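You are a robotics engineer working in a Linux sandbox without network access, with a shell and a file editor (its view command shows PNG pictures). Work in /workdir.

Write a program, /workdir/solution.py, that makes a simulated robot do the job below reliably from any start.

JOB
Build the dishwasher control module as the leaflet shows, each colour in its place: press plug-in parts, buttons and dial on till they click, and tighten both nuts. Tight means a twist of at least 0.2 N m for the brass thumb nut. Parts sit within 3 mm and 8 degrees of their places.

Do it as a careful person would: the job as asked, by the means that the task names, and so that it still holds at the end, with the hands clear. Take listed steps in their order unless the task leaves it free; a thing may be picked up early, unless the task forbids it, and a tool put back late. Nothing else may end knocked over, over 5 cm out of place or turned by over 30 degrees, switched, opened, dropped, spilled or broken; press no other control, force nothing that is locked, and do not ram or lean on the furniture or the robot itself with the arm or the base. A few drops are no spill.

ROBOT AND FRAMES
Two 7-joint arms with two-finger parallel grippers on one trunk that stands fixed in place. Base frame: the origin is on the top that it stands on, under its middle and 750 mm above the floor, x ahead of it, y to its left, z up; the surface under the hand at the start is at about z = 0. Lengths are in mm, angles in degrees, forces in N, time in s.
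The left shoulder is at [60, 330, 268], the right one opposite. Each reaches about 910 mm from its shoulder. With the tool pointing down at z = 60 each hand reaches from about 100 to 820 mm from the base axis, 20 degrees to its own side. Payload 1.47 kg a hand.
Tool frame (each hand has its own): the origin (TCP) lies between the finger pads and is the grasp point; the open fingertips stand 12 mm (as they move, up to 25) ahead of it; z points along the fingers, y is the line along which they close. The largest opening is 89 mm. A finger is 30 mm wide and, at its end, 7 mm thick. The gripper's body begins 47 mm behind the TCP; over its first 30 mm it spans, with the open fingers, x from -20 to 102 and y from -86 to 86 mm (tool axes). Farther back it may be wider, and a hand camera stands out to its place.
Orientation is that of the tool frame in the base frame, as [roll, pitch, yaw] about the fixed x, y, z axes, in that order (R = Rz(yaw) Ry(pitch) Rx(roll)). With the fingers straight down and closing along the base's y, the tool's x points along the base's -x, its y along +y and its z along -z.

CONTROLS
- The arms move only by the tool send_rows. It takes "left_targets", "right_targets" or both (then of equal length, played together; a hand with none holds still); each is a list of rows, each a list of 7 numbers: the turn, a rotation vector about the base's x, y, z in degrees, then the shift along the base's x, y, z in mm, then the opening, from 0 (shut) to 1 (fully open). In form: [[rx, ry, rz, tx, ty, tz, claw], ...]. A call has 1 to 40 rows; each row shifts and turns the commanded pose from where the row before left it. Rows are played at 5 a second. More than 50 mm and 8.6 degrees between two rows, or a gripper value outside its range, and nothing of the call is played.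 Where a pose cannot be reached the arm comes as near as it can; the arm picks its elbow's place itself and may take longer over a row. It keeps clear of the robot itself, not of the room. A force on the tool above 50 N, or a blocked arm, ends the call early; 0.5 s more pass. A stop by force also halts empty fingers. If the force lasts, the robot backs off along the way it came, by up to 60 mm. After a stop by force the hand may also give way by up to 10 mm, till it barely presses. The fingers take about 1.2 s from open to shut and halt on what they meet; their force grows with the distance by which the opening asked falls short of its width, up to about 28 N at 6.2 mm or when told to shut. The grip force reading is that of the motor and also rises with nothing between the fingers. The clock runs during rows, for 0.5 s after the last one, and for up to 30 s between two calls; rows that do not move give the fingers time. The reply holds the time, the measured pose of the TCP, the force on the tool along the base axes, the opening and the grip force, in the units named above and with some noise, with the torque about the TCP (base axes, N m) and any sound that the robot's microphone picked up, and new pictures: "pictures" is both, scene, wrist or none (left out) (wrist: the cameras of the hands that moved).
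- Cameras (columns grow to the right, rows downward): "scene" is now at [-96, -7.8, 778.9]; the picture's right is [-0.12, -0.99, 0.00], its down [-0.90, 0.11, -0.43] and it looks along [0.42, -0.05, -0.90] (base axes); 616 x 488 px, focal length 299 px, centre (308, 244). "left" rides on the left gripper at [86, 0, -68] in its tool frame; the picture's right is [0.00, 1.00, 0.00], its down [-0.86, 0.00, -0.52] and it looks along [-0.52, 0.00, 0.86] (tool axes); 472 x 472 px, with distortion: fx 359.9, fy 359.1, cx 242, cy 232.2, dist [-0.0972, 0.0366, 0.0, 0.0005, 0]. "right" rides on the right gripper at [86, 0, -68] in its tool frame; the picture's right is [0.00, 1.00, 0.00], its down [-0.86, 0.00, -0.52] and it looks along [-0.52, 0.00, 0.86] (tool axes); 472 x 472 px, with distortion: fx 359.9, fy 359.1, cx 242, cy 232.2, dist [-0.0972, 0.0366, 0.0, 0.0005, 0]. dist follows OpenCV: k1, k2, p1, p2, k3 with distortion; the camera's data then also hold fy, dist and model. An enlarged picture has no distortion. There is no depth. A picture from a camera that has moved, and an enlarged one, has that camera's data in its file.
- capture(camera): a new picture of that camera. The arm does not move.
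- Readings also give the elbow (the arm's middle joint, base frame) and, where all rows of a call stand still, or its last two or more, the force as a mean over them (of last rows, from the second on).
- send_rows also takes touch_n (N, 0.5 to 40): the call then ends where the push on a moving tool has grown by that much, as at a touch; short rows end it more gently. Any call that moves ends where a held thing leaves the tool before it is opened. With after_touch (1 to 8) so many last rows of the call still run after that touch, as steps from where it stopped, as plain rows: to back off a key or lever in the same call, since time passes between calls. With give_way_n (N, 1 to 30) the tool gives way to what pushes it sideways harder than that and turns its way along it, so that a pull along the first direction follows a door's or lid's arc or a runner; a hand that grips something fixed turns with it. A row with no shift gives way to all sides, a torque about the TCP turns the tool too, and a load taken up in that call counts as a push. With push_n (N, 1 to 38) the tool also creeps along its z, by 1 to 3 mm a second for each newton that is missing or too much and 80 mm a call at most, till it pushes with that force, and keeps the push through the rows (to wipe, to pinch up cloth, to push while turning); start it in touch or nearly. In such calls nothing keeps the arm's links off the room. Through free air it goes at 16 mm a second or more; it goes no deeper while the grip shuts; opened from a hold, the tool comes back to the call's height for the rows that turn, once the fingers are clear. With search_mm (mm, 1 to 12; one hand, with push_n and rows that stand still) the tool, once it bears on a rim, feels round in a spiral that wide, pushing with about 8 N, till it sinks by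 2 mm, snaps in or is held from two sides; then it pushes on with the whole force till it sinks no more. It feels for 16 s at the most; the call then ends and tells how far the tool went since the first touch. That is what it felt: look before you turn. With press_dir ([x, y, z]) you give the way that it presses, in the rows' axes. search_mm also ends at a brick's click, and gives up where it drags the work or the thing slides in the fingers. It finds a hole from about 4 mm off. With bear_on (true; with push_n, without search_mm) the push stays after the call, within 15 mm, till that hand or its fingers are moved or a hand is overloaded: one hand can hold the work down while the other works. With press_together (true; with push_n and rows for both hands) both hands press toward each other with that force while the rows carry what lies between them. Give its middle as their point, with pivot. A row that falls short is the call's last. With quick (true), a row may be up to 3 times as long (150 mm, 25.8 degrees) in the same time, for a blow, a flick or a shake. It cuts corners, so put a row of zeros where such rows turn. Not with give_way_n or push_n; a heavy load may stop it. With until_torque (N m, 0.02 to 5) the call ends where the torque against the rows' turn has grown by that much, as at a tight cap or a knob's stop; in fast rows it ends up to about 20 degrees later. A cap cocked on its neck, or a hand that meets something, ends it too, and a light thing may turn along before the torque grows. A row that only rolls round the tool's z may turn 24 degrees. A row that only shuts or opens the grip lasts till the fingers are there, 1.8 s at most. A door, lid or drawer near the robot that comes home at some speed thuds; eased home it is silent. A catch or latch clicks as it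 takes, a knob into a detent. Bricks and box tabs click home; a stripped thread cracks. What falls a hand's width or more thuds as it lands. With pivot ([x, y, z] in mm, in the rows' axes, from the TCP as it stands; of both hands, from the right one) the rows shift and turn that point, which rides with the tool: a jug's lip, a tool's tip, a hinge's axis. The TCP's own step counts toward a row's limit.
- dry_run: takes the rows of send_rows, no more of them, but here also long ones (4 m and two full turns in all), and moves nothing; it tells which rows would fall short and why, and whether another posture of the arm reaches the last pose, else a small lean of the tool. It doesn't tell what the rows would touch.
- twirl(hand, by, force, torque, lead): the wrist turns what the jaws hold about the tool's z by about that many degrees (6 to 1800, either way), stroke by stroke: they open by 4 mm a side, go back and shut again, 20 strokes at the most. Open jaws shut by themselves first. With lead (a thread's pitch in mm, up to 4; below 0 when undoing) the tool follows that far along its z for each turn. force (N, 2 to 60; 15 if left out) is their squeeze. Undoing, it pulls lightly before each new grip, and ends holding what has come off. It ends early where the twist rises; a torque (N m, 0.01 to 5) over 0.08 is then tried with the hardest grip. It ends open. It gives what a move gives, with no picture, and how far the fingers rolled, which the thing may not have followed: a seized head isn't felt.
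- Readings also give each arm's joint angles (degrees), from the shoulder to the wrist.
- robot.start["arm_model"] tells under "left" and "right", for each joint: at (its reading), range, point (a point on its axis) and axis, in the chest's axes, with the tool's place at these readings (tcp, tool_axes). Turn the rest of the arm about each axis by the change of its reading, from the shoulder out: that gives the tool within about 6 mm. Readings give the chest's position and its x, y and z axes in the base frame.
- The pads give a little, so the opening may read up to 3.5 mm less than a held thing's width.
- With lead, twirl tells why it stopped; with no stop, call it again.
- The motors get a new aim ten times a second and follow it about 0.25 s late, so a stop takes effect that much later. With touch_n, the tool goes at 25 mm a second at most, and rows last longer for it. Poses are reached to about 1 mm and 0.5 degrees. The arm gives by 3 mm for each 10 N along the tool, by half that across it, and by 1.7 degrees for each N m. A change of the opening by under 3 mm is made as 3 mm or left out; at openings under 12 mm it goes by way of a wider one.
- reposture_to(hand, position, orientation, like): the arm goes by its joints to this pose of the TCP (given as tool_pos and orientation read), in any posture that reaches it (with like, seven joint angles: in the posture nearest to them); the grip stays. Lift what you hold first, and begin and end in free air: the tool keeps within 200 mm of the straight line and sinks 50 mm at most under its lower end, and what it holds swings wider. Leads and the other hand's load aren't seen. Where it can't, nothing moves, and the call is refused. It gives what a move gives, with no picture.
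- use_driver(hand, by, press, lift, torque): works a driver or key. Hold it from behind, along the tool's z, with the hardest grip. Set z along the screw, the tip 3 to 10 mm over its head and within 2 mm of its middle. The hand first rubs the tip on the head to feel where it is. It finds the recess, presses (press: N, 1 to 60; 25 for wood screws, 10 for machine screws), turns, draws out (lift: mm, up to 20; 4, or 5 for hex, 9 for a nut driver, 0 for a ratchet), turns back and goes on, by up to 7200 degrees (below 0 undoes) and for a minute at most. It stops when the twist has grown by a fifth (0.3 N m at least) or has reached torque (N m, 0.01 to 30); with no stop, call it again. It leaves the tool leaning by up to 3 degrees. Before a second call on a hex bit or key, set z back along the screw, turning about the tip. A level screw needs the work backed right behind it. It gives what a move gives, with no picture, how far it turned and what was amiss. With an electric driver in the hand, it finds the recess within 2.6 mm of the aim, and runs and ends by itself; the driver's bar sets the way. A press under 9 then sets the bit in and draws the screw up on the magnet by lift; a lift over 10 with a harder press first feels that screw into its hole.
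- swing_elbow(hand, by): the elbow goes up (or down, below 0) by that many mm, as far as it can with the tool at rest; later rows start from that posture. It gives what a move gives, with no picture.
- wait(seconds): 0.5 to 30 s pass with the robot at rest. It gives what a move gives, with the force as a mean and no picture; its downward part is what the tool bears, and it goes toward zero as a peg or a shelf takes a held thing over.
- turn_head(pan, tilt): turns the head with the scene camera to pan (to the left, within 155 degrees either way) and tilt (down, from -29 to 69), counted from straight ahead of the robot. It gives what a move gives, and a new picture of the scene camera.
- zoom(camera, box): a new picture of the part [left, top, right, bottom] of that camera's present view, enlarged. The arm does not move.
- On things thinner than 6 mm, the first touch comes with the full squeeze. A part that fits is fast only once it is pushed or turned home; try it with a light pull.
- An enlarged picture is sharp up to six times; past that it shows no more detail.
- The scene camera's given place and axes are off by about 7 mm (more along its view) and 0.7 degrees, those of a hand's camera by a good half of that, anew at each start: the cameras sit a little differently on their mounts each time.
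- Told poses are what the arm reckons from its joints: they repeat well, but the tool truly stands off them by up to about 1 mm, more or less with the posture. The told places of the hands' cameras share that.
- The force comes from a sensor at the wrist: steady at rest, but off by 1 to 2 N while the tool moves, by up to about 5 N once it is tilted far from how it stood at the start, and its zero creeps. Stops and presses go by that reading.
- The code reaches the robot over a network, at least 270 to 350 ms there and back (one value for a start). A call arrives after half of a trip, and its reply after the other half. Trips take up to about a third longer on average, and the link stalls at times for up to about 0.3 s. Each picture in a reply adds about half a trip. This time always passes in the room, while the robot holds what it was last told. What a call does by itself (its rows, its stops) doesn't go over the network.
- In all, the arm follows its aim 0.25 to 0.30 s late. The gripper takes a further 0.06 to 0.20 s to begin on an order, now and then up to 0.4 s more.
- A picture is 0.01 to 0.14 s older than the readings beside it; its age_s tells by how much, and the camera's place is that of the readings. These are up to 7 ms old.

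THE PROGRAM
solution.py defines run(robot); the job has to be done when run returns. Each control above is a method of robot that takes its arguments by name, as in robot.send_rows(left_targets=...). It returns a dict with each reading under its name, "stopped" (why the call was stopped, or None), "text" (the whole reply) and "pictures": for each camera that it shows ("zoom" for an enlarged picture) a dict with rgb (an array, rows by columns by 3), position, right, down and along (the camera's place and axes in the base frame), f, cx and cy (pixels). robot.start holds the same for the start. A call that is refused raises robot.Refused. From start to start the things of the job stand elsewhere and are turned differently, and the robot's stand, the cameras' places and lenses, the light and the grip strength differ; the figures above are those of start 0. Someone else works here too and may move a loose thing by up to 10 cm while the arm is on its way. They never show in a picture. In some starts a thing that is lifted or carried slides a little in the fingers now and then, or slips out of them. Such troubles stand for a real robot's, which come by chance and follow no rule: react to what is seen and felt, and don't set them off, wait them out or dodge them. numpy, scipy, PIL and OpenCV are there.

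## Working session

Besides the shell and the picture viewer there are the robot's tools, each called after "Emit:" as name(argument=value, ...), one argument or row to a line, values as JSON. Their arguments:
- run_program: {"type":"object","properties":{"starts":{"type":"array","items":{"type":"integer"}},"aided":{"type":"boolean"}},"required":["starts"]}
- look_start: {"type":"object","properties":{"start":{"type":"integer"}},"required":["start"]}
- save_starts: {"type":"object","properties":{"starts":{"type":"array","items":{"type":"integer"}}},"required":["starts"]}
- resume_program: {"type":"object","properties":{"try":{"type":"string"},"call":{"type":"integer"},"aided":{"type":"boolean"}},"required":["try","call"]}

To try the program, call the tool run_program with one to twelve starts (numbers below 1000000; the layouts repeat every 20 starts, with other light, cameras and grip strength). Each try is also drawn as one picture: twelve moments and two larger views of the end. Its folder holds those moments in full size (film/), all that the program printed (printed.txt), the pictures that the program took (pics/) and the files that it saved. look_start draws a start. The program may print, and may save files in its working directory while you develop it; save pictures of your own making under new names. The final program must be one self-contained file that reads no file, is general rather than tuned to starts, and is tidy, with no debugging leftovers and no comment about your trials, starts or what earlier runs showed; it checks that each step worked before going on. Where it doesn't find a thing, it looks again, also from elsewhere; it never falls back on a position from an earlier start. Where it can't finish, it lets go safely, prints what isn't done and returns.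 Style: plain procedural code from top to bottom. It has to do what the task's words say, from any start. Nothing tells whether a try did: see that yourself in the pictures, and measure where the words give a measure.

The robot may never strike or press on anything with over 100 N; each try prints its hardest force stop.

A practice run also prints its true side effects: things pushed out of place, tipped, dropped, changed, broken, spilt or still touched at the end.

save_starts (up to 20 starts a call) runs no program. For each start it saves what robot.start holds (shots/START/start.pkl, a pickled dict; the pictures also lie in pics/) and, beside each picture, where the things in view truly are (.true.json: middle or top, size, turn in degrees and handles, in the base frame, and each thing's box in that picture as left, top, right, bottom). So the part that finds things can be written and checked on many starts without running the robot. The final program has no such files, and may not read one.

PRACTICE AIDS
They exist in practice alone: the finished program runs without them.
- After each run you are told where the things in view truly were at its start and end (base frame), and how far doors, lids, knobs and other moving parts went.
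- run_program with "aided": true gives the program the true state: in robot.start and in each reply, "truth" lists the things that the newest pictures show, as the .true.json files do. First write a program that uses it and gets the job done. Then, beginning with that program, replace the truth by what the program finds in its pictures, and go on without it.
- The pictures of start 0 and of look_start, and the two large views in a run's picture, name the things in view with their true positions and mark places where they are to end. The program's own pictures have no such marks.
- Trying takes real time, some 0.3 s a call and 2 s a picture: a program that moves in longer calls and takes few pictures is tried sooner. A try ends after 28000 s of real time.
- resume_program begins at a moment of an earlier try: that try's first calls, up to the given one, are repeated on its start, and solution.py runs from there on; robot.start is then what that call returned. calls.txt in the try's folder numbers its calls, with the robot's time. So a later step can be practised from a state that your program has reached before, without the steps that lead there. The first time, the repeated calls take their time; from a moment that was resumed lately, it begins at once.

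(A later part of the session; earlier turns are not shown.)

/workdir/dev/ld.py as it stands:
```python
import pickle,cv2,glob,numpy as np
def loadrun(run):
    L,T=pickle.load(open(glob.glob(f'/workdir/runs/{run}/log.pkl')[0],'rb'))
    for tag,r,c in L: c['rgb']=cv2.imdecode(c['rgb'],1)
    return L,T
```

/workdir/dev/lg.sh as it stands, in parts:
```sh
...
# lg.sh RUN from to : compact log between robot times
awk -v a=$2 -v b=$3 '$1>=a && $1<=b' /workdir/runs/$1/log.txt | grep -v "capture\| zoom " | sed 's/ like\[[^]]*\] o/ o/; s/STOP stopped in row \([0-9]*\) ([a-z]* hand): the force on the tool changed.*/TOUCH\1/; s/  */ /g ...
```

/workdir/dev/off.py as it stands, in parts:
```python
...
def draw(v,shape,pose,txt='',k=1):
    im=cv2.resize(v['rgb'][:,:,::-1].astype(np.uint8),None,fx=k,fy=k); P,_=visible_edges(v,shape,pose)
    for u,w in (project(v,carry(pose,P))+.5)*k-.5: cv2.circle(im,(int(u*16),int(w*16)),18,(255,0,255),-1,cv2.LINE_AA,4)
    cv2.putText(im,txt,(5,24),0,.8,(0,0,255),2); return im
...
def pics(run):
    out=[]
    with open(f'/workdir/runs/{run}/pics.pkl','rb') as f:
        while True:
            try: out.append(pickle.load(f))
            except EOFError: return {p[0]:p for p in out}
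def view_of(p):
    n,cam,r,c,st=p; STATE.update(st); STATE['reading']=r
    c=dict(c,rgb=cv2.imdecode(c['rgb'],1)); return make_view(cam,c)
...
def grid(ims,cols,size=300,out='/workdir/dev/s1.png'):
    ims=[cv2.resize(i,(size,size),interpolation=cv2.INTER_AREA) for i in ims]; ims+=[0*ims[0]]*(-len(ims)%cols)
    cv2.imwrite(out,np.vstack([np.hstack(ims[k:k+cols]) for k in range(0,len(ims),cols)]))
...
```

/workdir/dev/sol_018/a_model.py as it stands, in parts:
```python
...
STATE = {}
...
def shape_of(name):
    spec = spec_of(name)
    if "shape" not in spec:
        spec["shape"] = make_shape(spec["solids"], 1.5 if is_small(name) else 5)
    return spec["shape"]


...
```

```bash
cd /workdir; for r in 29 36; do echo == $r; awk '/ROUND \(.fascia/{f=1} /ROUND \(.nut/{f=0} f' runs/020_start$r/log.txt | grep -E "measure_unit|look_again|plan_grip|check_hold|send (3[0-9]|1[0-9]|[0-9]) \{'touch_n': 5|PRINT|DONE|plan_setting" | sed 's/STOP stopped in row \([0-9]*\).*/TOUCH\1/; s/  */ /g; s/ ([0-9.]*s)//' | awk '!/plan_grip/ || !(p==$0){print} {p=$0}' | grep -v "plan_grip\|check_hold" | cut -c1-140; done; for r in 21 25 26 28 30 32 39; do echo == $r; awk '/ROUND \(.fascia/{f=1} /ROUND \(.nut/{f=0} f' runs/020_start$r/log.txt | grep -E "measure_unit|send (3[0-9]|1[0-9]|[0-9]) \{'touch_n': 5|PRINT" | sed 's/STOP stopped in row \([0-9]*\).*/TOUCH\1/; s/  */ /g; s/ ([0-9.]*s)//' | cut -c1-140; done
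```

```text
== 29
 1137.7 measure_unit [180.8 -87.3 0. ] yaw-74.4 lean0.0
 1145.8 look_again fascia q0.77 [ 233.5 -412.5 9. ] yaw-86.8 lean0.3
 1176.0 #524 r send 35 {'touch_n': 5} [190.3 -91.4 91.8] az-75 t-14.8 F[1.3, 1.4, -2.1] Tz0.07 o 11.8 TOUCH25
 1178.1 #526 r send 12 {'touch_n': 5} [190.6 -91.5 91.4] az-75 t-14.8 F[0.8, 1.0, -2.3] Tz0.05 o 11.8 TOUCH3
 1180.3 #528 r send 12 {'touch_n': 5} [190.7 -91.6 91.3] az-75 t-14.8 F[1.2, 1.0, -2.2] Tz0.06 o 11.8 TOUCH3
 1182.4 #530 r send 12 {'touch_n': 5} [190.7 -91.6 91.3] az-75 t-14.9 F[1.4, 1.1, -2.0] Tz0.06 o 11.8 TOUCH2
 1184.5 #532 r send 12 {'touch_n': 5} [190.8 -91.6 91.4] az-75 t-14.9 F[1.2, 1.6, -2.3] Tz0.06 o 11.8 TOUCH2
 1187.9 PRINT Setback: the fascia didn't go down over the studs
 1187.9 plan_setting_down cost 6.6 [ 240.4 -418.2 70.5] az-87 t-15.0
 1277.8 measure_unit [180.9 -86.9 0. ] yaw-74.4 lean0.0
 1285.8 look_again fascia q0.77 [ 233. -411.7 9. ] yaw-86.8 lean0.3
 1315.4 #587 r send 35 {'touch_n': 5} [189.9 -91.1 91.4] az-75 t-15.1 F[1.6, 0.6, -1.7] Tz0.08 o 11.8 TOUCH25
 1317.6 #589 r send 12 {'touch_n': 5} [190.2 -91.5 90.7] az-75 t-15.3 F[1.4, 0.3, -2.0] Tz0.06 o 11.8 TOUCH3
 1319.6 #591 r send 11 {'touch_n': 5} [190.1 -91.5 90.8] az-75 t-15.3 F[1.7, 0.5, -2.4] Tz0.09 o 11.8 TOUCH2
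 1321.6 #593 r send 11 {'touch_n': 5} [190. -91.5 90.7] az-75 t-15.3 F[1.9, 0.3, -2.2] Tz0.11 o 11.8 TOUCH2
 1323.6 #595 r send 11 {'touch_n': 5} [190. -91.5 91. ] az-75 t-15.3 F[1.9, 0.3, -2.2] Tz0.11 o 11.8 TOUCH2
 1327.0 PRINT Setback: the fascia didn't go down over the studs
 1327.0 plan_setting_down cost 6.6 [ 240.4 -417.9 70.3] az-87 t-15.2
 1415.5 measure_unit [181. -87. 0.] yaw-74.4 lean0.0
 1423.5 look_again fascia q0.77 [ 233.3 -412.2 9.3] yaw-86.9 lean0.3
 1453.5 #647 r send 35 {'touch_n': 5} [190.1 -91.4 92. ] az-75 t-14.6 F[2.3, 0.8, -2.8] Tz0.09 o 11.8 TOUCH26
 1455.7 #649 r send 12 {'touch_n': 5} [190. -91.7 91.1] az-74 t-14.9 F[1.9, 0.8, -2.5] Tz0.07 o 11.8 TOUCH3
 1457.6 #651 r send 11 {'touch_n': 5} [189.9 -91.5 91.2] az-74 t-14.9 F[2.4, -0.5, -0.7] Tz0.03 o 11.8 TOUCH2
 1459.5 #653 r send 12 {'touch_n': 5} [189.9 -91.7 91.2] az-75 t-14.7 F[3.2, -0.3, -1.6] Tz-0.02 o 11.8 TOUCH2
 1461.7 #655 r send 12 {'touch_n': 5} [190. -91.6 91.4] az-75 t-14.6 F[2.3, 1.1, -2.4] Tz0.02 o 11.8 TOUCH3
 1465.1 PRINT Setback: the fascia didn't go down over the studs
 1465.1 plan_setting_down cost 6.5 [ 240.3 -418.2 70.5] az-87 t-15.0
 1559.5 measure_unit [180.9 -87. 0. ] yaw-74.4 lean0.0
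 1567.5 look_again fascia q0.76 [ 232.2 -412.3 9.1] yaw-87.0 lean0.3
 1597.6 #709 r send 35 {'touch_n': 5} [190.1 -91.1 92.1] az-75 t-14.9 F[1.2, 1.4, -2.2] Tz0.09 o 11.8 TOUCH26
 1599.8 #711 r send 12 {'touch_n': 5} [190.3 -91.3 91.9] az-75 t-14.7 F[1.6, 1.6, -2.8] Tz0.1 o 11.8 TOUCH2
 1601.8 #713 r send 12 {'touch_n': 5} [190.1 -91.3 92. ] az-75 t-14.6 F[1.6, 1.3, -2.2] Tz0.1 o 11.8 TOUCH2
 1604.0 #715 r send 12 {'touch_n': 5} [190.4 -91.4 91.7] az-75 t-14.8 F[0.7, 1.5, -2.5] Tz0.07 o 11.8 TOUCH3
 1606.0 #717 r send 12 {'touch_n': 5} [190.4 -91.3 92.1] az-75 t-14.8 F[1.3, 1.5, -2.6] Tz0.1 o 11.8 TOUCH2
 1609.4 PRINT Setback: the fascia didn't go down over the studs
 1609.4 plan_setting_down cost 6.6 [ 240.4 -417.8 70.9] az-87 t-15.1
 1701.3 measure_unit [180.9 -87. 0. ] yaw-74.4 lean0.0
 1709.5 look_again fascia q0.78 [ 232.4 -411.9 9.3] yaw-87.0 lean0.3
 1740.7 #769 r send 35 {'touch_n': 5} [190.2 -91.6 90.6] az-75 t-14.5 F[1.2, 1.9, -2.3] Tz0.09 o 11.8 TOUCH26
 1743.1 #771 r send 12 {'touch_n': 5} [190.3 -91.7 86.9] az-75 t-14.6 F[1.4, 1.6, -2.8] Tz0.11 o 11.8 TOUCH4
 1745.9 #773 r send 9 {'touch_n': 5} [190.3 -91.9 81.1] az-75 t-14.5 F[1.7, 2.3, -2.6] Tz0.11 o 11.8 TOUCH6
 1748.1 add_to_unit DONE ('fascia', 0, 0, 24) clicked True
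== 36
 1049.4 measure_unit [ 221.5 -106.2 -0. ] yaw-23.5 lean0.0
 1054.5 look_again fascia q0.78 [ 259.6 -455.4 8.1] yaw-90.2 lean0.2
 1080.8 #502 r send 35 {'touch_n': 5} [225.2 -98.7 89. ] az-24 t0.2 F[0.5, 0.5, -2.6] Tz0.01 o 12.0 TOUCH26
 1082.8 #504 r send 11 {'touch_n': 5} [225.3 -97.9 89.5] az-23 t0.2 F[0.7, 0.6, -2.6] Tz0.0 o 12.0 TOUCH3
 1085.0 #506 r send 12 {'touch_n': 5} [225. -98.8 88.8] az-24 t0.3 F[0.6, 0.2, -2.7] Tz0.01 o 12.0 TOUCH4
 1087.1 #508 r send 11 {'touch_n': 5} [225. -98.1 89.6] az-23 t0.2 F[0.6, 0.4, -2.5] Tz0.01 o 12.0 TOUCH2
 1089.2 #510 r send 12 {'touch_n': 5} [225.2 -98.9 88.8] az-24 t0.3 F[0.7, -0.3, -2.6] Tz0.0 o 12.0 TOUCH3
 1092.6 PRINT Setback: the fascia didn't go down over the studs
 1092.6 plan_setting_down cost 1.1 [ 267. -455.7 67.1] az-90 t0.4
 1174.8 measure_unit [ 221.5 -106.5 0. ] yaw-23.5 lean0.0
 1179.8 look_again fascia q0.78 [ 259.4 -455.5 8. ] yaw-89.9 lean0.2
 1206.1 #565 r send 35 {'touch_n': 5} [225.9 -99. 88.6] az-24 t0.1 F[0.5, 0.1, -2.3] Tz0.01 o 12.0 TOUCH26
 1208.0 #567 r send 11 {'touch_n': 5} [225.9 -98.6 89.1] az-24 t0.1 F[0.6, 0.3, -2.5] Tz0.02 o 12.0 TOUCH2
 1210.2 #569 r send 11 {'touch_n': 5} [225.8 -99. 88.7] az-24 t0.1 F[0.6, 0.3, -2.3] Tz0.02 o 12.0 TOUCH3
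 1212.2 #571 r send 11 {'touch_n': 5} [225.7 -98.3 89. ] az-24 t0.1 F[0.6, 0.5, -2.4] Tz0.01 o 12.0 TOUCH3
 1214.2 #573 r send 11 {'touch_n': 5} [225.8 -99.3 88.6] az-24 t0.1 F[0.3, 0.1, -2.4] Tz0.02 o 12.0 TOUCH3
 1217.5 PRINT Setback: the fascia didn't go down over the studs
 1217.5 plan_setting_down cost 1.1 [ 267.2 -455.9 67.3] az270 t0.1
 1293.9 measure_unit [ 221.5 -106.3 0. ] yaw-23.5 lean0.0
 1299.1 look_again fascia q0.78 [ 259.5 -456.1 8. ] yaw-90.1 lean0.2
 1326.2 #625 r send 35 {'touch_n': 5} [225.4 -99.5 85.5] az-23 t0.0 F[0.8, -0.1, -2.6] Tz0.03 o 12.0 TOUCH33
 1328.3 add_to_unit DONE ('fascia', 0, 0, 24) clicked True
== 21
 846.3 measure_unit [ 257. -116.4 -0. ] yaw-17.0 lean0.0
 885.4 #405 r send 35 {'touch_n': 5} [ 260. -109.3 79.3] az-17 t0.3 F[0.2, -1.2, -1.4] Tz0.09 o 12.2 TOUCH33
== 25
 915.6 measure_unit [ 274.3 -155.4 0. ] yaw170.5 lean0.0
 960.2 #461 r send 35 {'touch_n': 5} [ 272.5 -162.9 79.8] az-9 t0.2 F[-0.2, -0.1, -1.0] Tz0.02 o 12.1 TOUCH33
== 26
 863.7 measure_unit [250.7 -54.7 -0. ] yaw-17.6 lean0.0
 898.6 #439 r send 35 {'touch_n': 5} [253.8 -47.3 78.6] az-18 t0.2 F[0.0, -0.1, -1.5] Tz-0.01 o 11.9 TOUCH34
== 28
 786.1 measure_unit [ 272.3 -106. -0. ] yaw-14.6 lean0.0
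 822.1 #408 r send 35 {'touch_n': 5} [275.4 -98. 79.4] az-14 t-0.2 F[-0.4, -0.1, -1.3] Tz0.0 o 11.8 TOUCH34
== 30
 996.1 measure_unit [257.2 -95.9 -0. ] yaw133.1 lean0.0
 1032.1 #479 r send 35 {'touch_n': 5} [ 251.4 -101.1 89.4] az133 t0.3 F[-0.6, -0.3, -1.6] Tz-0.02 o 11.9 TOUCH26
 1035.6 #481 r send 11 {'touch_n': 5} [ 251.2 -101.5 79.5] az133 t0.3 F[-1.0, -0.6, -1.4] Tz0.0 o 11.9 TOUCH10
== 32
 1453.5 measure_unit [221.5 -87.4 0. ] yaw155.2 lean0.0
 1494.7 #759 r send 35 {'touch_n': 5} [218.2 -94.3 84.3] az155 t0.3 F[0.0, 0.3, -1.4] Tz0.0 o 12.0 TOUCH33
== 39
 943.9 measure_unit [232.4 -88.4 0. ] yaw130.8 lean0.0
 984.7 #457 r send 35 {'touch_n': 5} [226.8 -93.7 78.6] az131 t-0.1 F[-0.4, -0.3, -1.5] Tz-0.06 o 11.9 TOUCH34
```

```bash
cd /workdir/dev; export OMP_NUM_THREADS=1; awk '/ROUND \(.fascia/{f=1} /ROUND \(.nut/{f=0} f' ../runs/020_start36/log.txt | grep -E "check_hold|seated_tool" | uniq -f1 | cut -c1-150 | head -14; awk '/ROUND \(.fascia/{f=1} /ROUND \(.nut/{f=0} f' ../runs/020_start36/log.txt | grep -E "check_hold|seated_tool" | uniq -f1 | cut -c1-150 | tail -4; cat > t43.py <<'EOF'
exec(open('/workdir/dev/off.py').read())
ims=[]
for run,ns in (('020_start29',(525,588,770)),('020_start36',(503,566,626))):
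    P=pics(run)
    for n in ns:
        v=view_of(P[n]); ims.append(draw(v,shape_of('fascia'),v['tool']@STATE['load']['hold'],f'{run[-2:]} {n}',k=2))
grid(ims,3,620)
EOF
python3 t43.py
```

```text
 1071.1     check_hold fascia q0.80 [-0.4 -0.  -0.1  0.  -0.3  0.1] slid q0.80 [-0.4 -0.  -0.2  0.  -0.4  0.2]
 1071.1     seated_tool [224.8 -98.9  78.2] az-23 t0.3 (0.0s)
 1080.8     check_hold fascia q0.76 [-0.  -0.2 -0.   0.  -0.  -0. ] slid q0.76 [-0.  -0.2 -0.   0.  -0.  -0. ]
 1080.8     seated_tool [224.7 -99.1  78.1] az-23 t0.3 (0.0s)
 1082.8     check_hold fascia q0.75 [ 0.1  0.3  0.1 -0.  -0.1  0.2] slid q0.76 [ 0.1  0.4  0.3 -0.1 -0.   0.1]
 1082.8     seated_tool [224.6 -98.7  78.3] az-23 t0.4 (0.0s)
 1085.0     check_hold fascia q0.73 [-0.1 -0.3 -0.2  0.1  0.1 -0.3] slid q0.74 [-0.1 -0.3 -0.3  0.1 -0.  -0.2]
 1085.0     seated_tool [224.7 -99.   78.1] az-23 t0.4 (0.0s)
 1087.1     check_hold fascia q0.73 [ 0.3  0.   0.2 -0.1 -0.   0.1] slid q0.76 [ 0.3  0.1  0.5 -0.1  0.1  0.1]
 1087.1     seated_tool [224.3 -98.9  78.3] az-23 t0.4 (0.0s)
 1089.2     check_hold fascia q0.73 [-0.5 -0.1 -0.2  0.1  0.  -0.1] slid q0.76 [-0.6 -0.1 -0.4  0.1 -0.  -0. ]
 1089.2     seated_tool [224.8 -99.2  78.1] az-23 t0.4 (0.0s)
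 1196.4     check_hold fascia q0.80 [ 0.4  0.1 -0.1  0.  -0.2  0.2] slid q0.81 [ 0.5  0.1 -0.2  0.  -0.3  0.2]
 1196.4     seated_tool [224.6 -98.9  78.3] az-23 t0.2 (0.0s)
 1315.4     check_hold fascia q0.27 [ 0.2  0.   0.   0.5 -0.4 -0.6] slid q0.81 [-0.2 -0.2  6.3 -0.  -0.2  0.1]
 1315.4     seated_tool [224.8 -99.3  84.7] az-23 t0.2 (0.0s)
 1326.2     check_hold fascia q0.75 [0.2 0.1 0.1 0.  0.  0.1] slid q0.75 [0.2 0.1 0.2 0.  0.1 0.1]
 1326.2     seated_tool [224.7 -99.1  84.8] az-23 t0.2 (0.0s)
```

View /workdir/dev/s1.png

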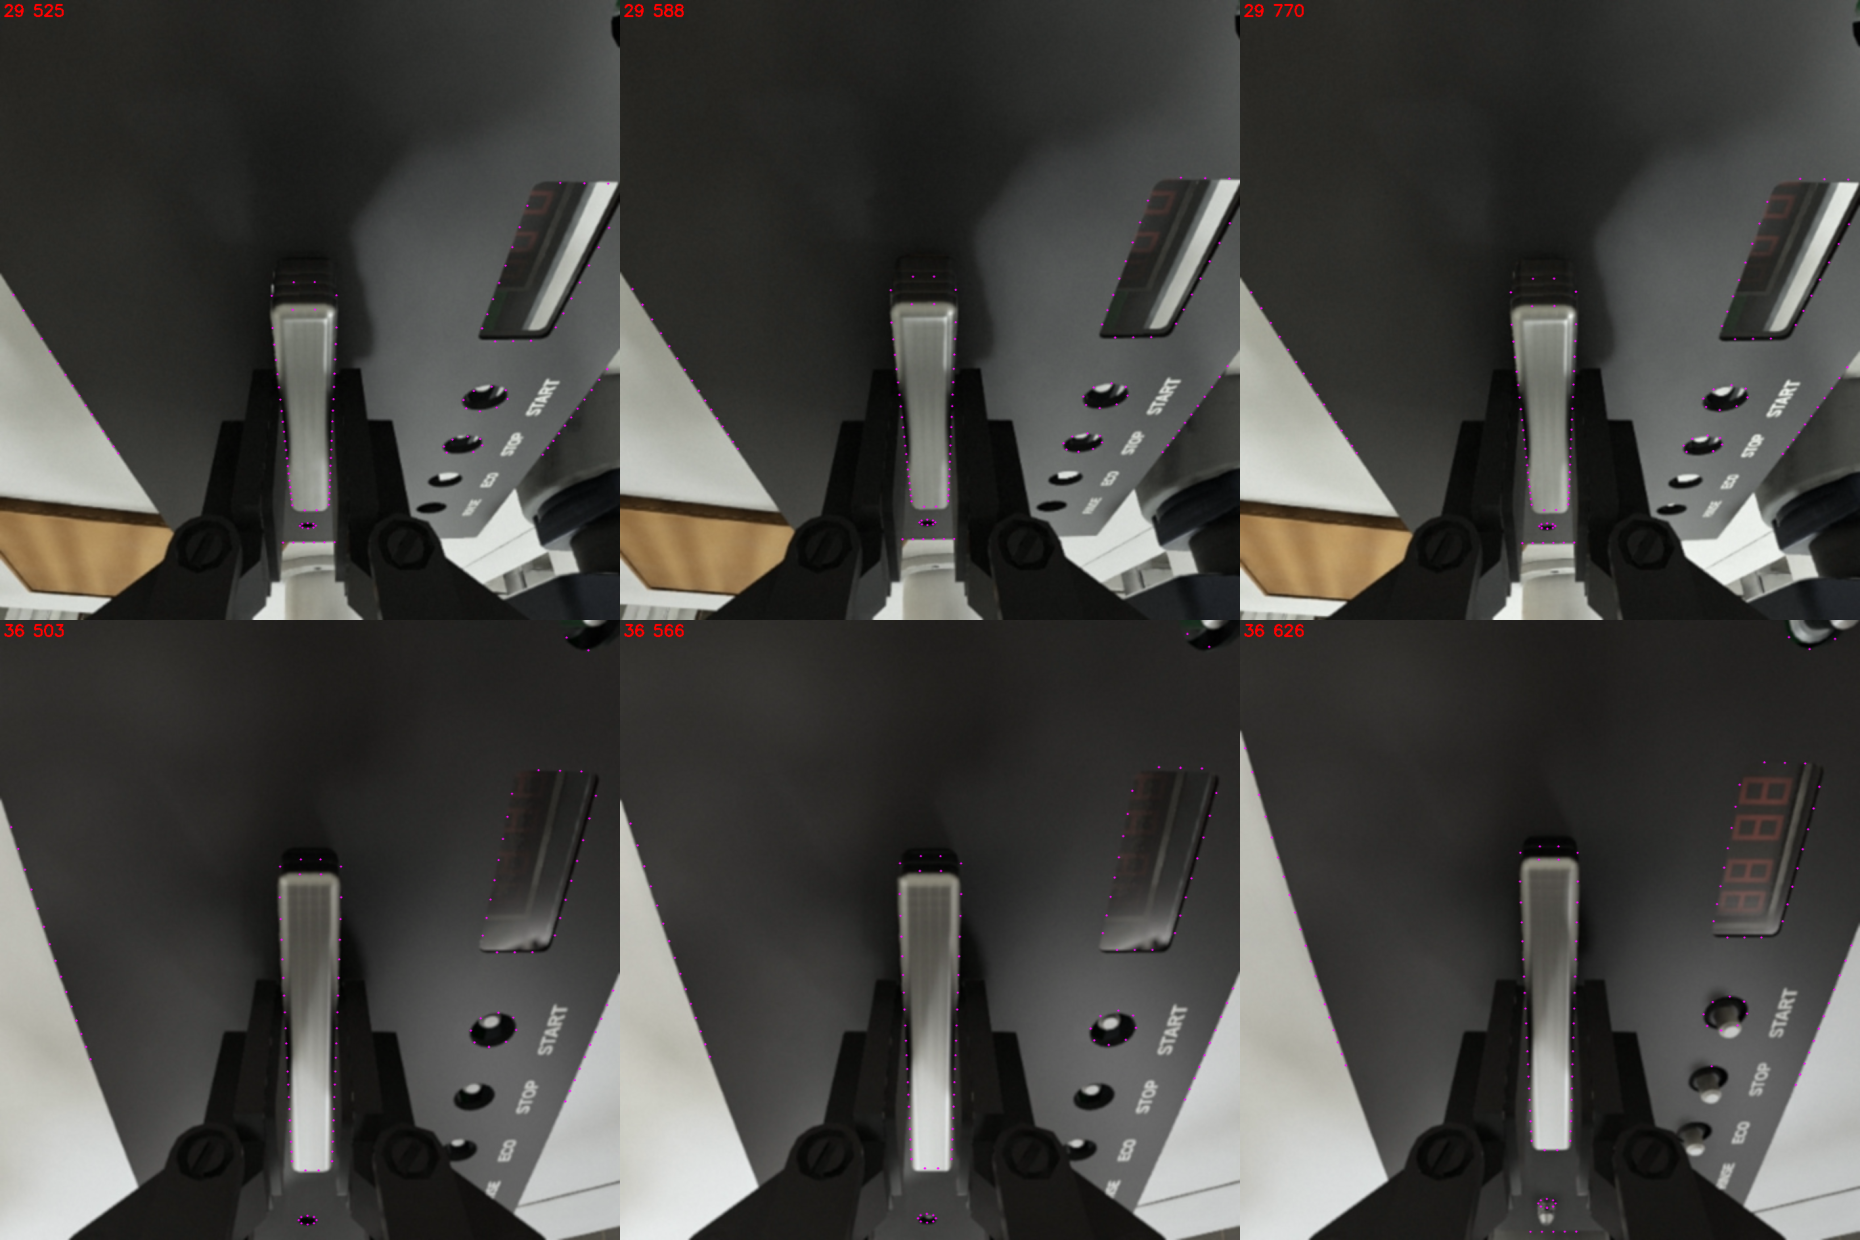

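```bash
cd /workdir; for r in 21 25 26 28 29 30 32 36 39; do grep -E "until_torque': 0.3" runs/020_start$r/log.txt | sed 's/STOP stopped in row \([0-9]*\).*/STOP\1/; s/  */ /g' | cut -c1-135; done; grep -h "until_torque': 0.3" runs/020_start21/log.txt | cut -c100-; for r in 29 39; do grep -B7 "found no way" runs/020_start$r/log.txt | grep -v dry | cut -c1-330; done
```

```text
 1083.3 #507 r send 39 {'until_torque': 0.3} [157.1 -76.4 79.5] az76 t0.1 F[0.9, -0.9, 0.6] Tz-0.08 o 25.6 STOP9
 1337.5 #643 r send 39 {'until_torque': 0.3} [ 363. -139. 79.4] az178 t0.4 F[0.7, -0.3, 0.3] Tz-0.03 o 25.3 STOP9
 1205.5 #611 r send 39 {'until_torque': 0.3} [ 378.8 -182.1 79.4] az168 t-0.1 F[-1.1, 0.6, 0.7] Tz0.0 o 24.8 STOP11
 1392.8 #710 r send 39 {'until_torque': 0.3} [ 164.7 -148.7 79.4] az185 t0.1 F[-1.6, -0.7, 1.3] Tz0.04 o 24.8 STOP11
 1095.4 #539 r send 39 {'until_torque': 0.3} [151.9 -10.9 79.4] az46 t0.1 F[0.2, -0.1, 0.4] Tz-0.1 o 24.8 STOP28
 1312.6 #662 r send 39 {'until_torque': 0.3} [356.2 -78.8 79.2] az158 t0.1 F[0.0, 0.3, 0.4] Tz-0.13 o 24.8 STOP25
 1040.7 #526 r send 39 {'until_torque': 0.3} [170.6 -70.7 79.3] az65 t-0.1 F[-0.6, -0.1, 0.5] Tz-0.03 o 25.5 STOP9
 1273.1 #662 r send 39 {'until_torque': 0.3} [ 380.4 -123. 79.4] az177 t0.0 F[-0.9, 0.3, 0.2] Tz-0.09 o 25.5 STOP12
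 1942.2 #872 r send 39 {'until_torque': 0.3} [162.8 20. 79.4] az79 t-0.4 F[1.2, 1.5, -0.4] Tz-0.14 o 24.8 STOP10
 2141.8 #969 r send 39 {'until_torque': 0.3} [ 217.6 -188. 78.6] az118 t0.3 F[0.7, 1.2, -0.8] Tz-0.1 o 24.8 STOP13
 1224.1 #578 r send 39 {'until_torque': 0.3} [ 324. -182.8 79.5] az103 t0.2 F[-1.7, -0.9, 2.0] Tz0.0 o 25.9 STOP11
 1418.4 #675 r send 39 {'until_torque': 0.3} [176.4 -24.2 79.5] az181 t-0.1 F[-1.6, -0.9, 1.2] Tz-0.05 o 24.8 STOP9
 1675.4 #858 r send 39 {'until_torque': 0.3} [ 313.5 -141.6 79.7] az123 t0.0 F[-0.2, 0.9, 1.0] Tz-0.09 o 24.8 STOP13
 1857.8 #956 r send 39 {'until_torque': 0.3} [119. -50.3 79. ] az93 t-0.1 F[-0.3, 0.6, 0.3] Tz-0.05 o 24.8 STOP22
 1508.4 #724 r send 39 {'until_torque': 0.3} [127.3 -54.3 79.3] az71 t-0.0 F[0.3, 0.8, -1.0] Tz-0.07 o 24.8 STOP19
 1693.5 #823 r send 39 {'until_torque': 0.3} [ 326.2 -140.2 79.2] az40 t-0.3 F[0.3, 0.0, -1.1] Tz-0.03 o 25.6 STOP9
 1221.0 #578 r send 39 {'until_torque': 0.3} [ 294.1 -177.7 79.1] az129 t-0.1 F[-0.8, 0.0, -0.4] Tz-0.08 o 24.8 STOP22
 1422.7 #676 r send 39 {'until_torque': 0.3} [153.5 -13.5 79. ] az130 t0.1 F[-0.6, -0.4, -0.4] Tz-0.06 o 24.8 STOP11
8 o 25.6  STOP stopped in row 9 (right hand): the torque grew by the amount asked; the com
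-0.03 o 25.3  STOP stopped in row 9 (right hand): the torque grew by the amount asked; the com
  394.1     find_large unit [180.6 -87.7   0.3] yaw-74.4 lean0.0 (7.0s)
  394.1     surety fascia 0.76 0.76 [ 233.  -412.5    8.2] yaw-86.8 lean0.0 (0.0s)
  394.1     surety fascia 0.23 0.20 [226.3 -16.2  -2.5] yaw-164.5 lean0.0 (0.0s)
  394.1     surety fascia 0.42 0.30 [184.6 -98.1  -6. ] yaw-74.5 lean0.0 (0.0s)
  394.1     find_large fascia [ 233.  -412.5    8.2] yaw-86.8 lean0.0 (3.1s)
  394.1 #184 reposture_to EXC Refused it found no way there; nothing moved {'position': array([ 154., -127.,  244.]), 'like': array([ 74.,  -8.,  -0., 126.,  14.,  53., -58.])}
  410.2 #185 l repo 0  [205.2  -3.9 282.1] az-63 t10.8 j[ 66. -31.   3. 139.  -5.  61.   8.] like[ 67. -31.   2. 139.  -6.  61.   8.] o 88.8  
  410.2 #185 reposture_to EXC Refused it found no way there; nothing moved {'position': array([ 154., -127.,  244.]), 'like': array([ 74.,  -8.,  -0., 126.,  14.,  53., -58.])}
  410.2 #185 reposture_to EXC Refused it found no way there; nothing moved {'position': array([ 154., -127.,  244.]), 'like': array([ 74.,  -8.,  -0., 126.,  14.,  53., -58.])}
  413.0 #186 l repo 0  [180.4 -65.  262.8] az267 t10.2 j[ 68. -20.   3. 134.   5.  56. -25.] like[ 70. -19.   2. 133.   4.  56. -24.] o 88.8  
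  413.0 #186 reposture_to EXC Refused it found no way there; nothing moved {'position': array([ 154., -127.,  244.]), 'like': array([ 74.,  -8.,  -0., 126.,  14.,  53., -58.])}
  413.0 #186 reposture_to EXC Refused it found no way there; nothing moved {'position': array([ 154., -127.,  244.]), 'like': array([ 74.,  -8.,  -0., 126.,  14.,  53., -58.])}
  413.0 PRINT Setback: the left hand found no way
--
  826.8 #379 l send 7 {'touch_n': 4} [324.8 236.   43.1] az251 t-9.9 F[-0.4, 0.6, -0.7] Tz-0.03 o 22.9  
  828.5 #380 l send 4 {'touch_n': 4} [323.3 236.   36.7] az251 t-9.9 F[-0.2, 0.6, -0.7] Tz-0.02 o 22.9  
  830.2 #381 l send 1  [323.4 236.   36.9] az251 t-9.9 F[-0.2, 0.7, -0.3] Tz-0.02 o 14.1  
  831.9 #382 l send 4 {'touch_n': 9} [322.9 236.2  46.8] az251 t-9.9 F[-0.4, 0.7, -1.0] Tz-0.03 o 14.1  
  833.9 #383 l send 5  [323.  236.3 121.9] az251 t-9.9 F[0.0, 0.7, -1.0] Tz-0.03 o 14.1  
  833.9     plan_setting_down cost 5.8 [320.   51.2  33.5] az90 t66.0 (0.3s)
  837.2 #384 l send 9  [322.9 235.9 320.9] az251 t-10.0 F[-0.4, 0.6, -1.1] Tz-0.03 o 14.1  
  837.2 #384 reposture_to EXC Refused it found no way there; nothing moved {'position': array([320.,  51., 320.]), 'like': array([ 88.,  29., -31.,  83., -25., 127., 138.])}
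--
 1024.0 #467 l send 4 {'touch_n': 4} [345.3 256.5  36.3] az202 t-10.0 F[-0.5, 0.5, -0.3] Tz-0.03 o 24.1  
 1025.5 #468 l send 1  [345.4 256.5  36.4] az202 t-10.0 F[-0.6, 0.6, -0.2] Tz-0.02 o 14.1  
 1027.2 #469 l send 4 {'touch_n': 9} [345.7 256.5  46.6] az202 t-10.0 F[-0.6, 0.4, -0.6] Tz-0.02 o 14.1  
 1029.1 #470 l send 5  [345.7 256.6 122. ] az202 t-10.0 F[-0.6, 0.5, -0.4] Tz-0.03 o 14.1  
 1029.1     plan_setting_down cost 5.7 [299.2 145.9  33.4] az240 t66.0 (0.3s)
 1031.5 #471 l send 5  [345.6 257.  200.4] az202 t-10.0 F[-0.8, 0.7, -0.5] Tz-0.04 o 14.1  
 1034.0 #472 l repo 0  [322.2 201.2 200.2] az222 t22.7 j[  12.  -13.    4.  135.   13.   83. -124.] like[  11.  -13.    5.  135.   13.   83. -124.] o 14.1  
 1034.0 #472 reposture_to EXC Refused it found no way there; nothing moved {'position': array([299., 146., 200.]), 'like': array([-107.,   25.,  108.,  148.,   37.,   75., -132.])}
 1036.7 #473 l send 6  [322.  201.4 320.5] az222 t22.7 F[-0.4, 1.0, -0.3] Tz0.06 o 14.1  
 1036.7 #473 reposture_to EXC Refused it found no way there; nothing moved {'position': array([299., 146., 320.]), 'like': array([-127.,   32.,  131.,  140.,   39.,   87., -117.])}
 1038.7 #474 l repo 0  [310.3 173.4 320. ] az227 t44.2 j[  30.  -12.  -21.  119.   26.  107. -116.] like[  32.  -12.  -22.  119.   26.  107. -115.] o 14.1  
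 1038.7 #474 reposture_to EXC Refused it found no way there; nothing moved {'position': array([299., 146., 320.]), 'like': array([-127.,   32.,  131.,  140.,   39.,   87., -117.])}
 1043.1 #475 l repo 0  [319.6 165.4 320.4] az-0 t0.1 j[ 32. -34.   1. 132.   0.  82.  32.] like[ 32. -34.  -0. 132.  -0.  81.  32.] o 14.1  
 1043.1 #475 reposture_to EXC Refused it found no way there; nothing moved {'position': array([299., 146., 320.]), 'like': array([-127.,   32.,  131.,  140.,   39.,   87., -117.])}
 1043.1 PRINT Setback: the left hand found no way
  360.7 #171 l send 3 {'touch_n': 4} [377.  485.1  27.1] az44 t3.0 F[0.0, 0.2, 0.2] Tz0.01 o 30.0  
  362.4 #172 l send 1  [377.  485.1  27.2] az44 t3.0 F[0.0, -0.1, 0.4] Tz0.02 o 20.0  
  364.0 #173 l send 4 {'touch_n': 9} [377.  485.1  37.3] az44 t3.0 F[0.0, -0.1, 0.0] Tz0.01 o 20.0  
  365.9 #174 l send 5  [377.  484.9 112.6] az44 t3.0 F[0.2, 0.0, 0.2] Tz0.01 o 20.0  
  365.9     plan_setting_down cost 7.1 [297.6 233.1  39.8] az240 t66.0 (0.3s)
  367.8 #175 l send 3  [377.1 484.6 150. ] az44 t3.0 F[0.0, 0.1, 0.2] Tz0.01 o 20.0  
  370.5 #176 l repo 0  [337.7 358.2 149.6] az-31 t-7.5 j[ 13.  -8. -30. 139.  11.  77. -54.] like[ 14.  -8. -30. 139.  11.  77. -54.] o 20.0  
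  370.5 #176 reposture_to EXC Refused it found no way there; nothing moved {'position': array([298., 233., 150.]), 'like': array([ -99.,   23.,   83.,  145.,   26.,   79., -142.])}
  372.5 #177 l send 4  [337.5 358.4 200.5] az-31 t-7.5 F[0.0, 0.1, 0.4] Tz0.02 o 20.0  
  372.5 #177 reposture_to EXC Refused it found no way there; nothing moved {'position': array([298., 233., 200.]), 'like': array([-116.,   24.,  102.,  144.,   27.,   86., -136.])}
  374.7 #178 l repo 0  [318.1 295.3 200.2] az-82 t24.5 j[ 26.  -5. -38. 132.  20.  96. -89.] like[ 29.  -5. -41. 132.  19.  96. -89.] o 20.0  
  374.7 #178 reposture_to EXC Refused it found no way there; nothing moved {'position': array([298., 233., 200.]), 'like': array([-116.,   24.,  102.,  144.,   27.,   86., -136.])}
  378.6 #179 l repo 0  [320.2 164.  200.3] az-0 t0.2 j[ 31. -31.   1. 150.   0.  61.  32.] like[ 32. -31.   0. 150.   0.  61.  32.] o 20.0  
  378.6 #179 reposture_to EXC Refused it found no way there; nothing moved {'position': array([298., 233., 200.]), 'like': array([-116.,   24.,  102.,  144.,   27.,   86., -136.])}
  380.6 #180 l send 4  [319.7 164.7 260. ] az-0 t-0.0 F[0.1, 0.1, 0.2] Tz0.02 o 20.0  
  380.6 #180 reposture_to EXC Refused it found no way there; nothing moved {'position': array([298., 233., 260.]), 'like': array([-129.,   27.,  117.,  141.,   29.,   93., -130.])}
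  380.6 PRINT Setback: the left hand found no way
--
  772.5 #359 l send 7 {'touch_n': 4} [345.6  32.9  33. ] az240 t-2.9 F[-0.2, -0.1, 0.9] Tz0.02 o 24.0  
  774.0 #360 l send 3 {'touch_n': 4} [344.8  31.8  27.4] az239 t-3.4 F[-0.2, -0.1, 1.0] Tz0.02 o 24.0  
  775.5 #361 l send 1  [344.8  31.8  27.5] az239 t-3.4 F[-0.2, -0.1, 1.2] Tz0.02 o 14.0  
  777.1 #362 l send 4 {'touch_n': 9} [345.6  31.9  37.1] az239 t-3.4 F[-0.1, -0.2, 0.8] Tz0.01 o 14.0  
  779.0 #363 l send 5  [345.3  32.5 112.8] az239 t-3.4 F[-0.3, -0.2, 0.7] Tz0.02 o 14.0  
  779.0     plan_setting_down cost 5.9 [335.7  18.3  33.5] az-30 t66.0 (0.3s)
  782.8 #364 l repo 0  [340.5  25.3 115.6] az-67 t21.5 j[ 173.   17. -116.  156.   45.   12.  -53.] like[ 185.   13. -131.  157.   29.    9.  -41.] o 14.0  
  782.8 #364 reposture_to EXC Refused it found no way there; nothing moved {'position': array([336.,  18., 118.]), 'like': array([108.,  33., -35., 167.,  34., -66.,  26.])}
  784.6 #365 l send 3  [340.2  25.  150.5] az-67 t21.5 F[-0.1, -0.1, 0.6] Tz0.02 o 14.0  
  784.6 #365 reposture_to EXC Refused it found no way there; nothing moved {'position': array([336.,  18., 150.]), 'like': array([122.,  26., -49., 170.,  34., -59.,  22.])}
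  784.6 #365 reposture_to EXC Refused it found no way there; nothing moved {'position': array([338.,  22., 150.]), 'like': array([145.,  27., -65., 145., 108., -26., -71.])}
  786.8 #366 l send 3  [340.2  26.1 199.7] az-67 t21.5 F[-0.2, -0.1, 0.7] Tz0.04 o 14.0  
  786.8 #366 reposture_to EXC Refused it found no way there; nothing moved {'position': array([336.,  18., 200.]), 'like': array([161.,  22., -87., 172.,  37., -46.,  15.])}
--
  858.6 #399 l send 7 {'touch_n': 4} [418.7 203.6  43.7] az-82 t-2.8 F[-0.3, 0.1, 1.0] Tz0.04 o 24.0  
  860.1 #400 l send 3 {'touch_n': 4} [418.3 203.7  38.4] az-82 t-3.0 F[-0.1, -0.2, 1.0] Tz0.03 o 24.0  
  861.8 #401 l send 1  [418.3 203.7  38.5] az-82 t-3.0 F[0.0, -0.4, 1.1] Tz0.04 o 14.0  
  863.4 #402 l send 4 {'touch_n': 9} [418.2 203.9  48.2] az-82 t-3.0 F[-0.1, -0.1, 0.7] Tz0.03 o 14.0  
  865.3 #403 l send 5  [418.2 203.9 123.2] az-82 t-3.0 F[-0.2, -0.1, 0.8] Tz0.02 o 14.0  
  865.3     plan_setting_down cost 5.8 [333.2  19.7  33.4] az-30 t66.0 (0.4s)
  868.7 #404 l send 9  [417.9 204.3 320.3] az-82 t-3.0 F[0.1, -0.3, 0.8] Tz0.03 o 14.0  
  868.7 #404 reposture_to EXC Refused it found no way there; nothing moved {'position': array([333.,  20., 320.]), 'like': array([ 205.,   36., -130.,  157.,   88.,  -19.,  -45.])}
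  868.7 #404 reposture_to EXC Refused it found no way there; nothing moved {'position': array([376., 112., 320.]), 'like': array([ 202.,   38., -169.,  142.,    8.,   52.,  -20.])}
  872.2 #405 l repo 0  [319.8 165.  320.5] az-0 t-0.3 j[ 32. -33.   0. 132.   0.  82.  32.] like[ 32. -34.   0. 132.   0.  81.  32.] o 14.0  
  872.2 #405 reposture_to EXC Refused it found no way there; nothing moved {'position': array([333.,  20., 320.]), 'like': array([ 205.,   36., -130.,  157.,   88.,  -19.,  -45.])}
  872.2 PRINT Setback: the left hand found no way
```

```bash
cd /workdir; for r in 23 36 32; do echo == $r; grep -B9 "didn't get hold" runs/020_start$r/log.txt | grep -v dry | sed 's/STOP stopped in row \([0-9]*\).*/STOP\1/; s/  */ /g' | cut -c1-170; done; ls runs/020_start21 runs/020_start21/film | head -30; sed -n 1,5p runs/020_start21/printed.txt
```

```text
== 23
 316.3 identify [380. 70.] -> relay q0.92 [379.8 60.5 11.2] yaw0.1 lean0.5 (1.3s)
 316.3 plan_grip relay cost 0.0 left fit gap5 [379.8 60.5 33.4] az180 t0.0 (0.2s)
 319.9 #149 l send 1 [379.9 70.8 118.5] az180 t0.2 F[0.4, 0.0, 0.0] Tz-0.01 o 26.0 
 321.5 #150 l send 4 [379.1 60.1 65.7] az180 t-0.1 F[0.4, 0.1, 0.1] Tz0.0 o 26.0 
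 323.7 #151 l send 7 {'touch_n': 4} [380.3 60.8 38.9] az180 t-0.1 F[0.4, -0.1, 0.0] Tz0.0 o 26.0 
 325.2 #152 l send 3 {'touch_n': 4} [380.3 60.7 34. ] az180 t0.3 F[0.5, 0.0, 0.0] Tz0.0 o 26.0 
 326.6 #153 l send 1 [380.1 60.8 33.9] az180 t0.3 F[0.5, 0.1, -0.1] Tz0.0 o 0.0 
 328.3 #154 l send 1 [380.1 60.8 33.9] az180 t0.3 F[0.6, -0.1, 0.0] Tz0.0 o 26.0 
 330.1 #155 l send 5 [379.4 60.7 118.9] az180 t0.3 F[0.3, 0.1, -0.3] Tz-0.01 o 26.0 
 330.1 PRINT Setback: the fingers didn't get hold of the relay
== 36
 546.4 identify [415. 321.] -> buzzer q0.81 [415.8 320.2 16.1] yaw-0.0 lean1.4 (0.4s)
 546.4 plan_grip buzzer cost 0.0 left fit gap5 [415.8 320.2 40.8] az45 t0.0 (0.5s)
 549.1 #252 l send 1 [415. 320.7 126. ] az45 t0.0 F[0.7, 0.3, 0.8] Tz0.01 o 28.1 
 550.8 #253 l send 4 [415.5 320.4 73.4] az45 t0.0 F[0.5, 0.4, 0.7] Tz0.01 o 28.1 
 553.0 #254 l send 7 {'touch_n': 4} [415.9 320.4 46.8] az45 t-0.1 F[0.4, 0.5, 0.8] Tz0.01 o 28.1 
 554.7 #255 l send 4 {'touch_n': 4} [415.9 319.8 40.9] az45 t-0.1 F[0.8, 0.4, 0.5] Tz0.01 o 28.1 
 556.3 #256 l send 1 [415.9 319.8 41. ] az45 t-0.1 F[0.7, 0.5, 0.5] Tz0.01 o 0.0 
 558.2 #257 l send 1 [415.9 319.8 40.9] az45 t-0.1 F[0.7, 0.3, 0.6] Tz0.02 o 28.1 
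 560.1 #258 l send 5 [415.6 320.1 125.9] az45 t0.1 F[0.6, 0.3, 0.6] Tz0.01 o 28.1 
 560.1 PRINT Setback: the fingers didn't get hold of the buzzer
== 32
 1012.5 #499 l repo 0 [478.8 144.9 112.1] az-80 t-2.9 j[ 25. 8. 0. 127. -3. 46. -52.] like[ 25. 8. -0. 127. -3. 46. -52.] o 88.8 
 1012.5 #500 zoom left
 1012.5 identify [477. 154.] -> white plug q0.68 [476.6 153.7 6. ] yaw11.0 lean90.0 (0.3s)
 1012.5 plan_grip white plug cost 68.7 left tip gap5 [478.2 145. 27.2] az-79 t-3.0 (0.3s)
 1015.6 #501 l send 1 [478.5 145. 112. ] az-80 t-2.8 F[-0.9, -0.6, 0.4] Tz-0.02 o 24.0 
 1017.3 #502 l send 4 [478.7 145.2 59.5] az-79 t-2.9 F[-0.7, -0.7, 0.2] Tz-0.02 o 24.0 
 1018.9 #503 l send 7 {'touch_n': 4} [478.8 145. 52.5] az-79 t-2.9 F[-0.7, -0.4, 0.4] Tz-0.02 o 24.0 STOP4
 1019.9 #504 l send 1 [478.7 145.2 52.4] az-79 t-3.4 F[-0.4, -0.4, 0.2] Tz-0.02 o 24.0 
 1021.8 #505 l send 5 [477.7 145. 137.3] az-79 t-3.3 F[-0.9, -0.6, 0.3] Tz-0.03 o 24.0 
 1021.8 PRINT Setback: the fingers didn't get hold of the white plug
runs/020_start21:
calls.txt
film
film.png
log.txt
pics
pics.pkl
printed.txt
solution.py

runs/020_start21/film:
00_0s.png
01_38s.png
02_95s.png
03_159s.png
04_250s.png
05_351s.png
06_549s.png
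07_754s.png
08_932s.png
09_1091s.png
10_1344s.png
11_1554s.png
1554 The module is built.
```

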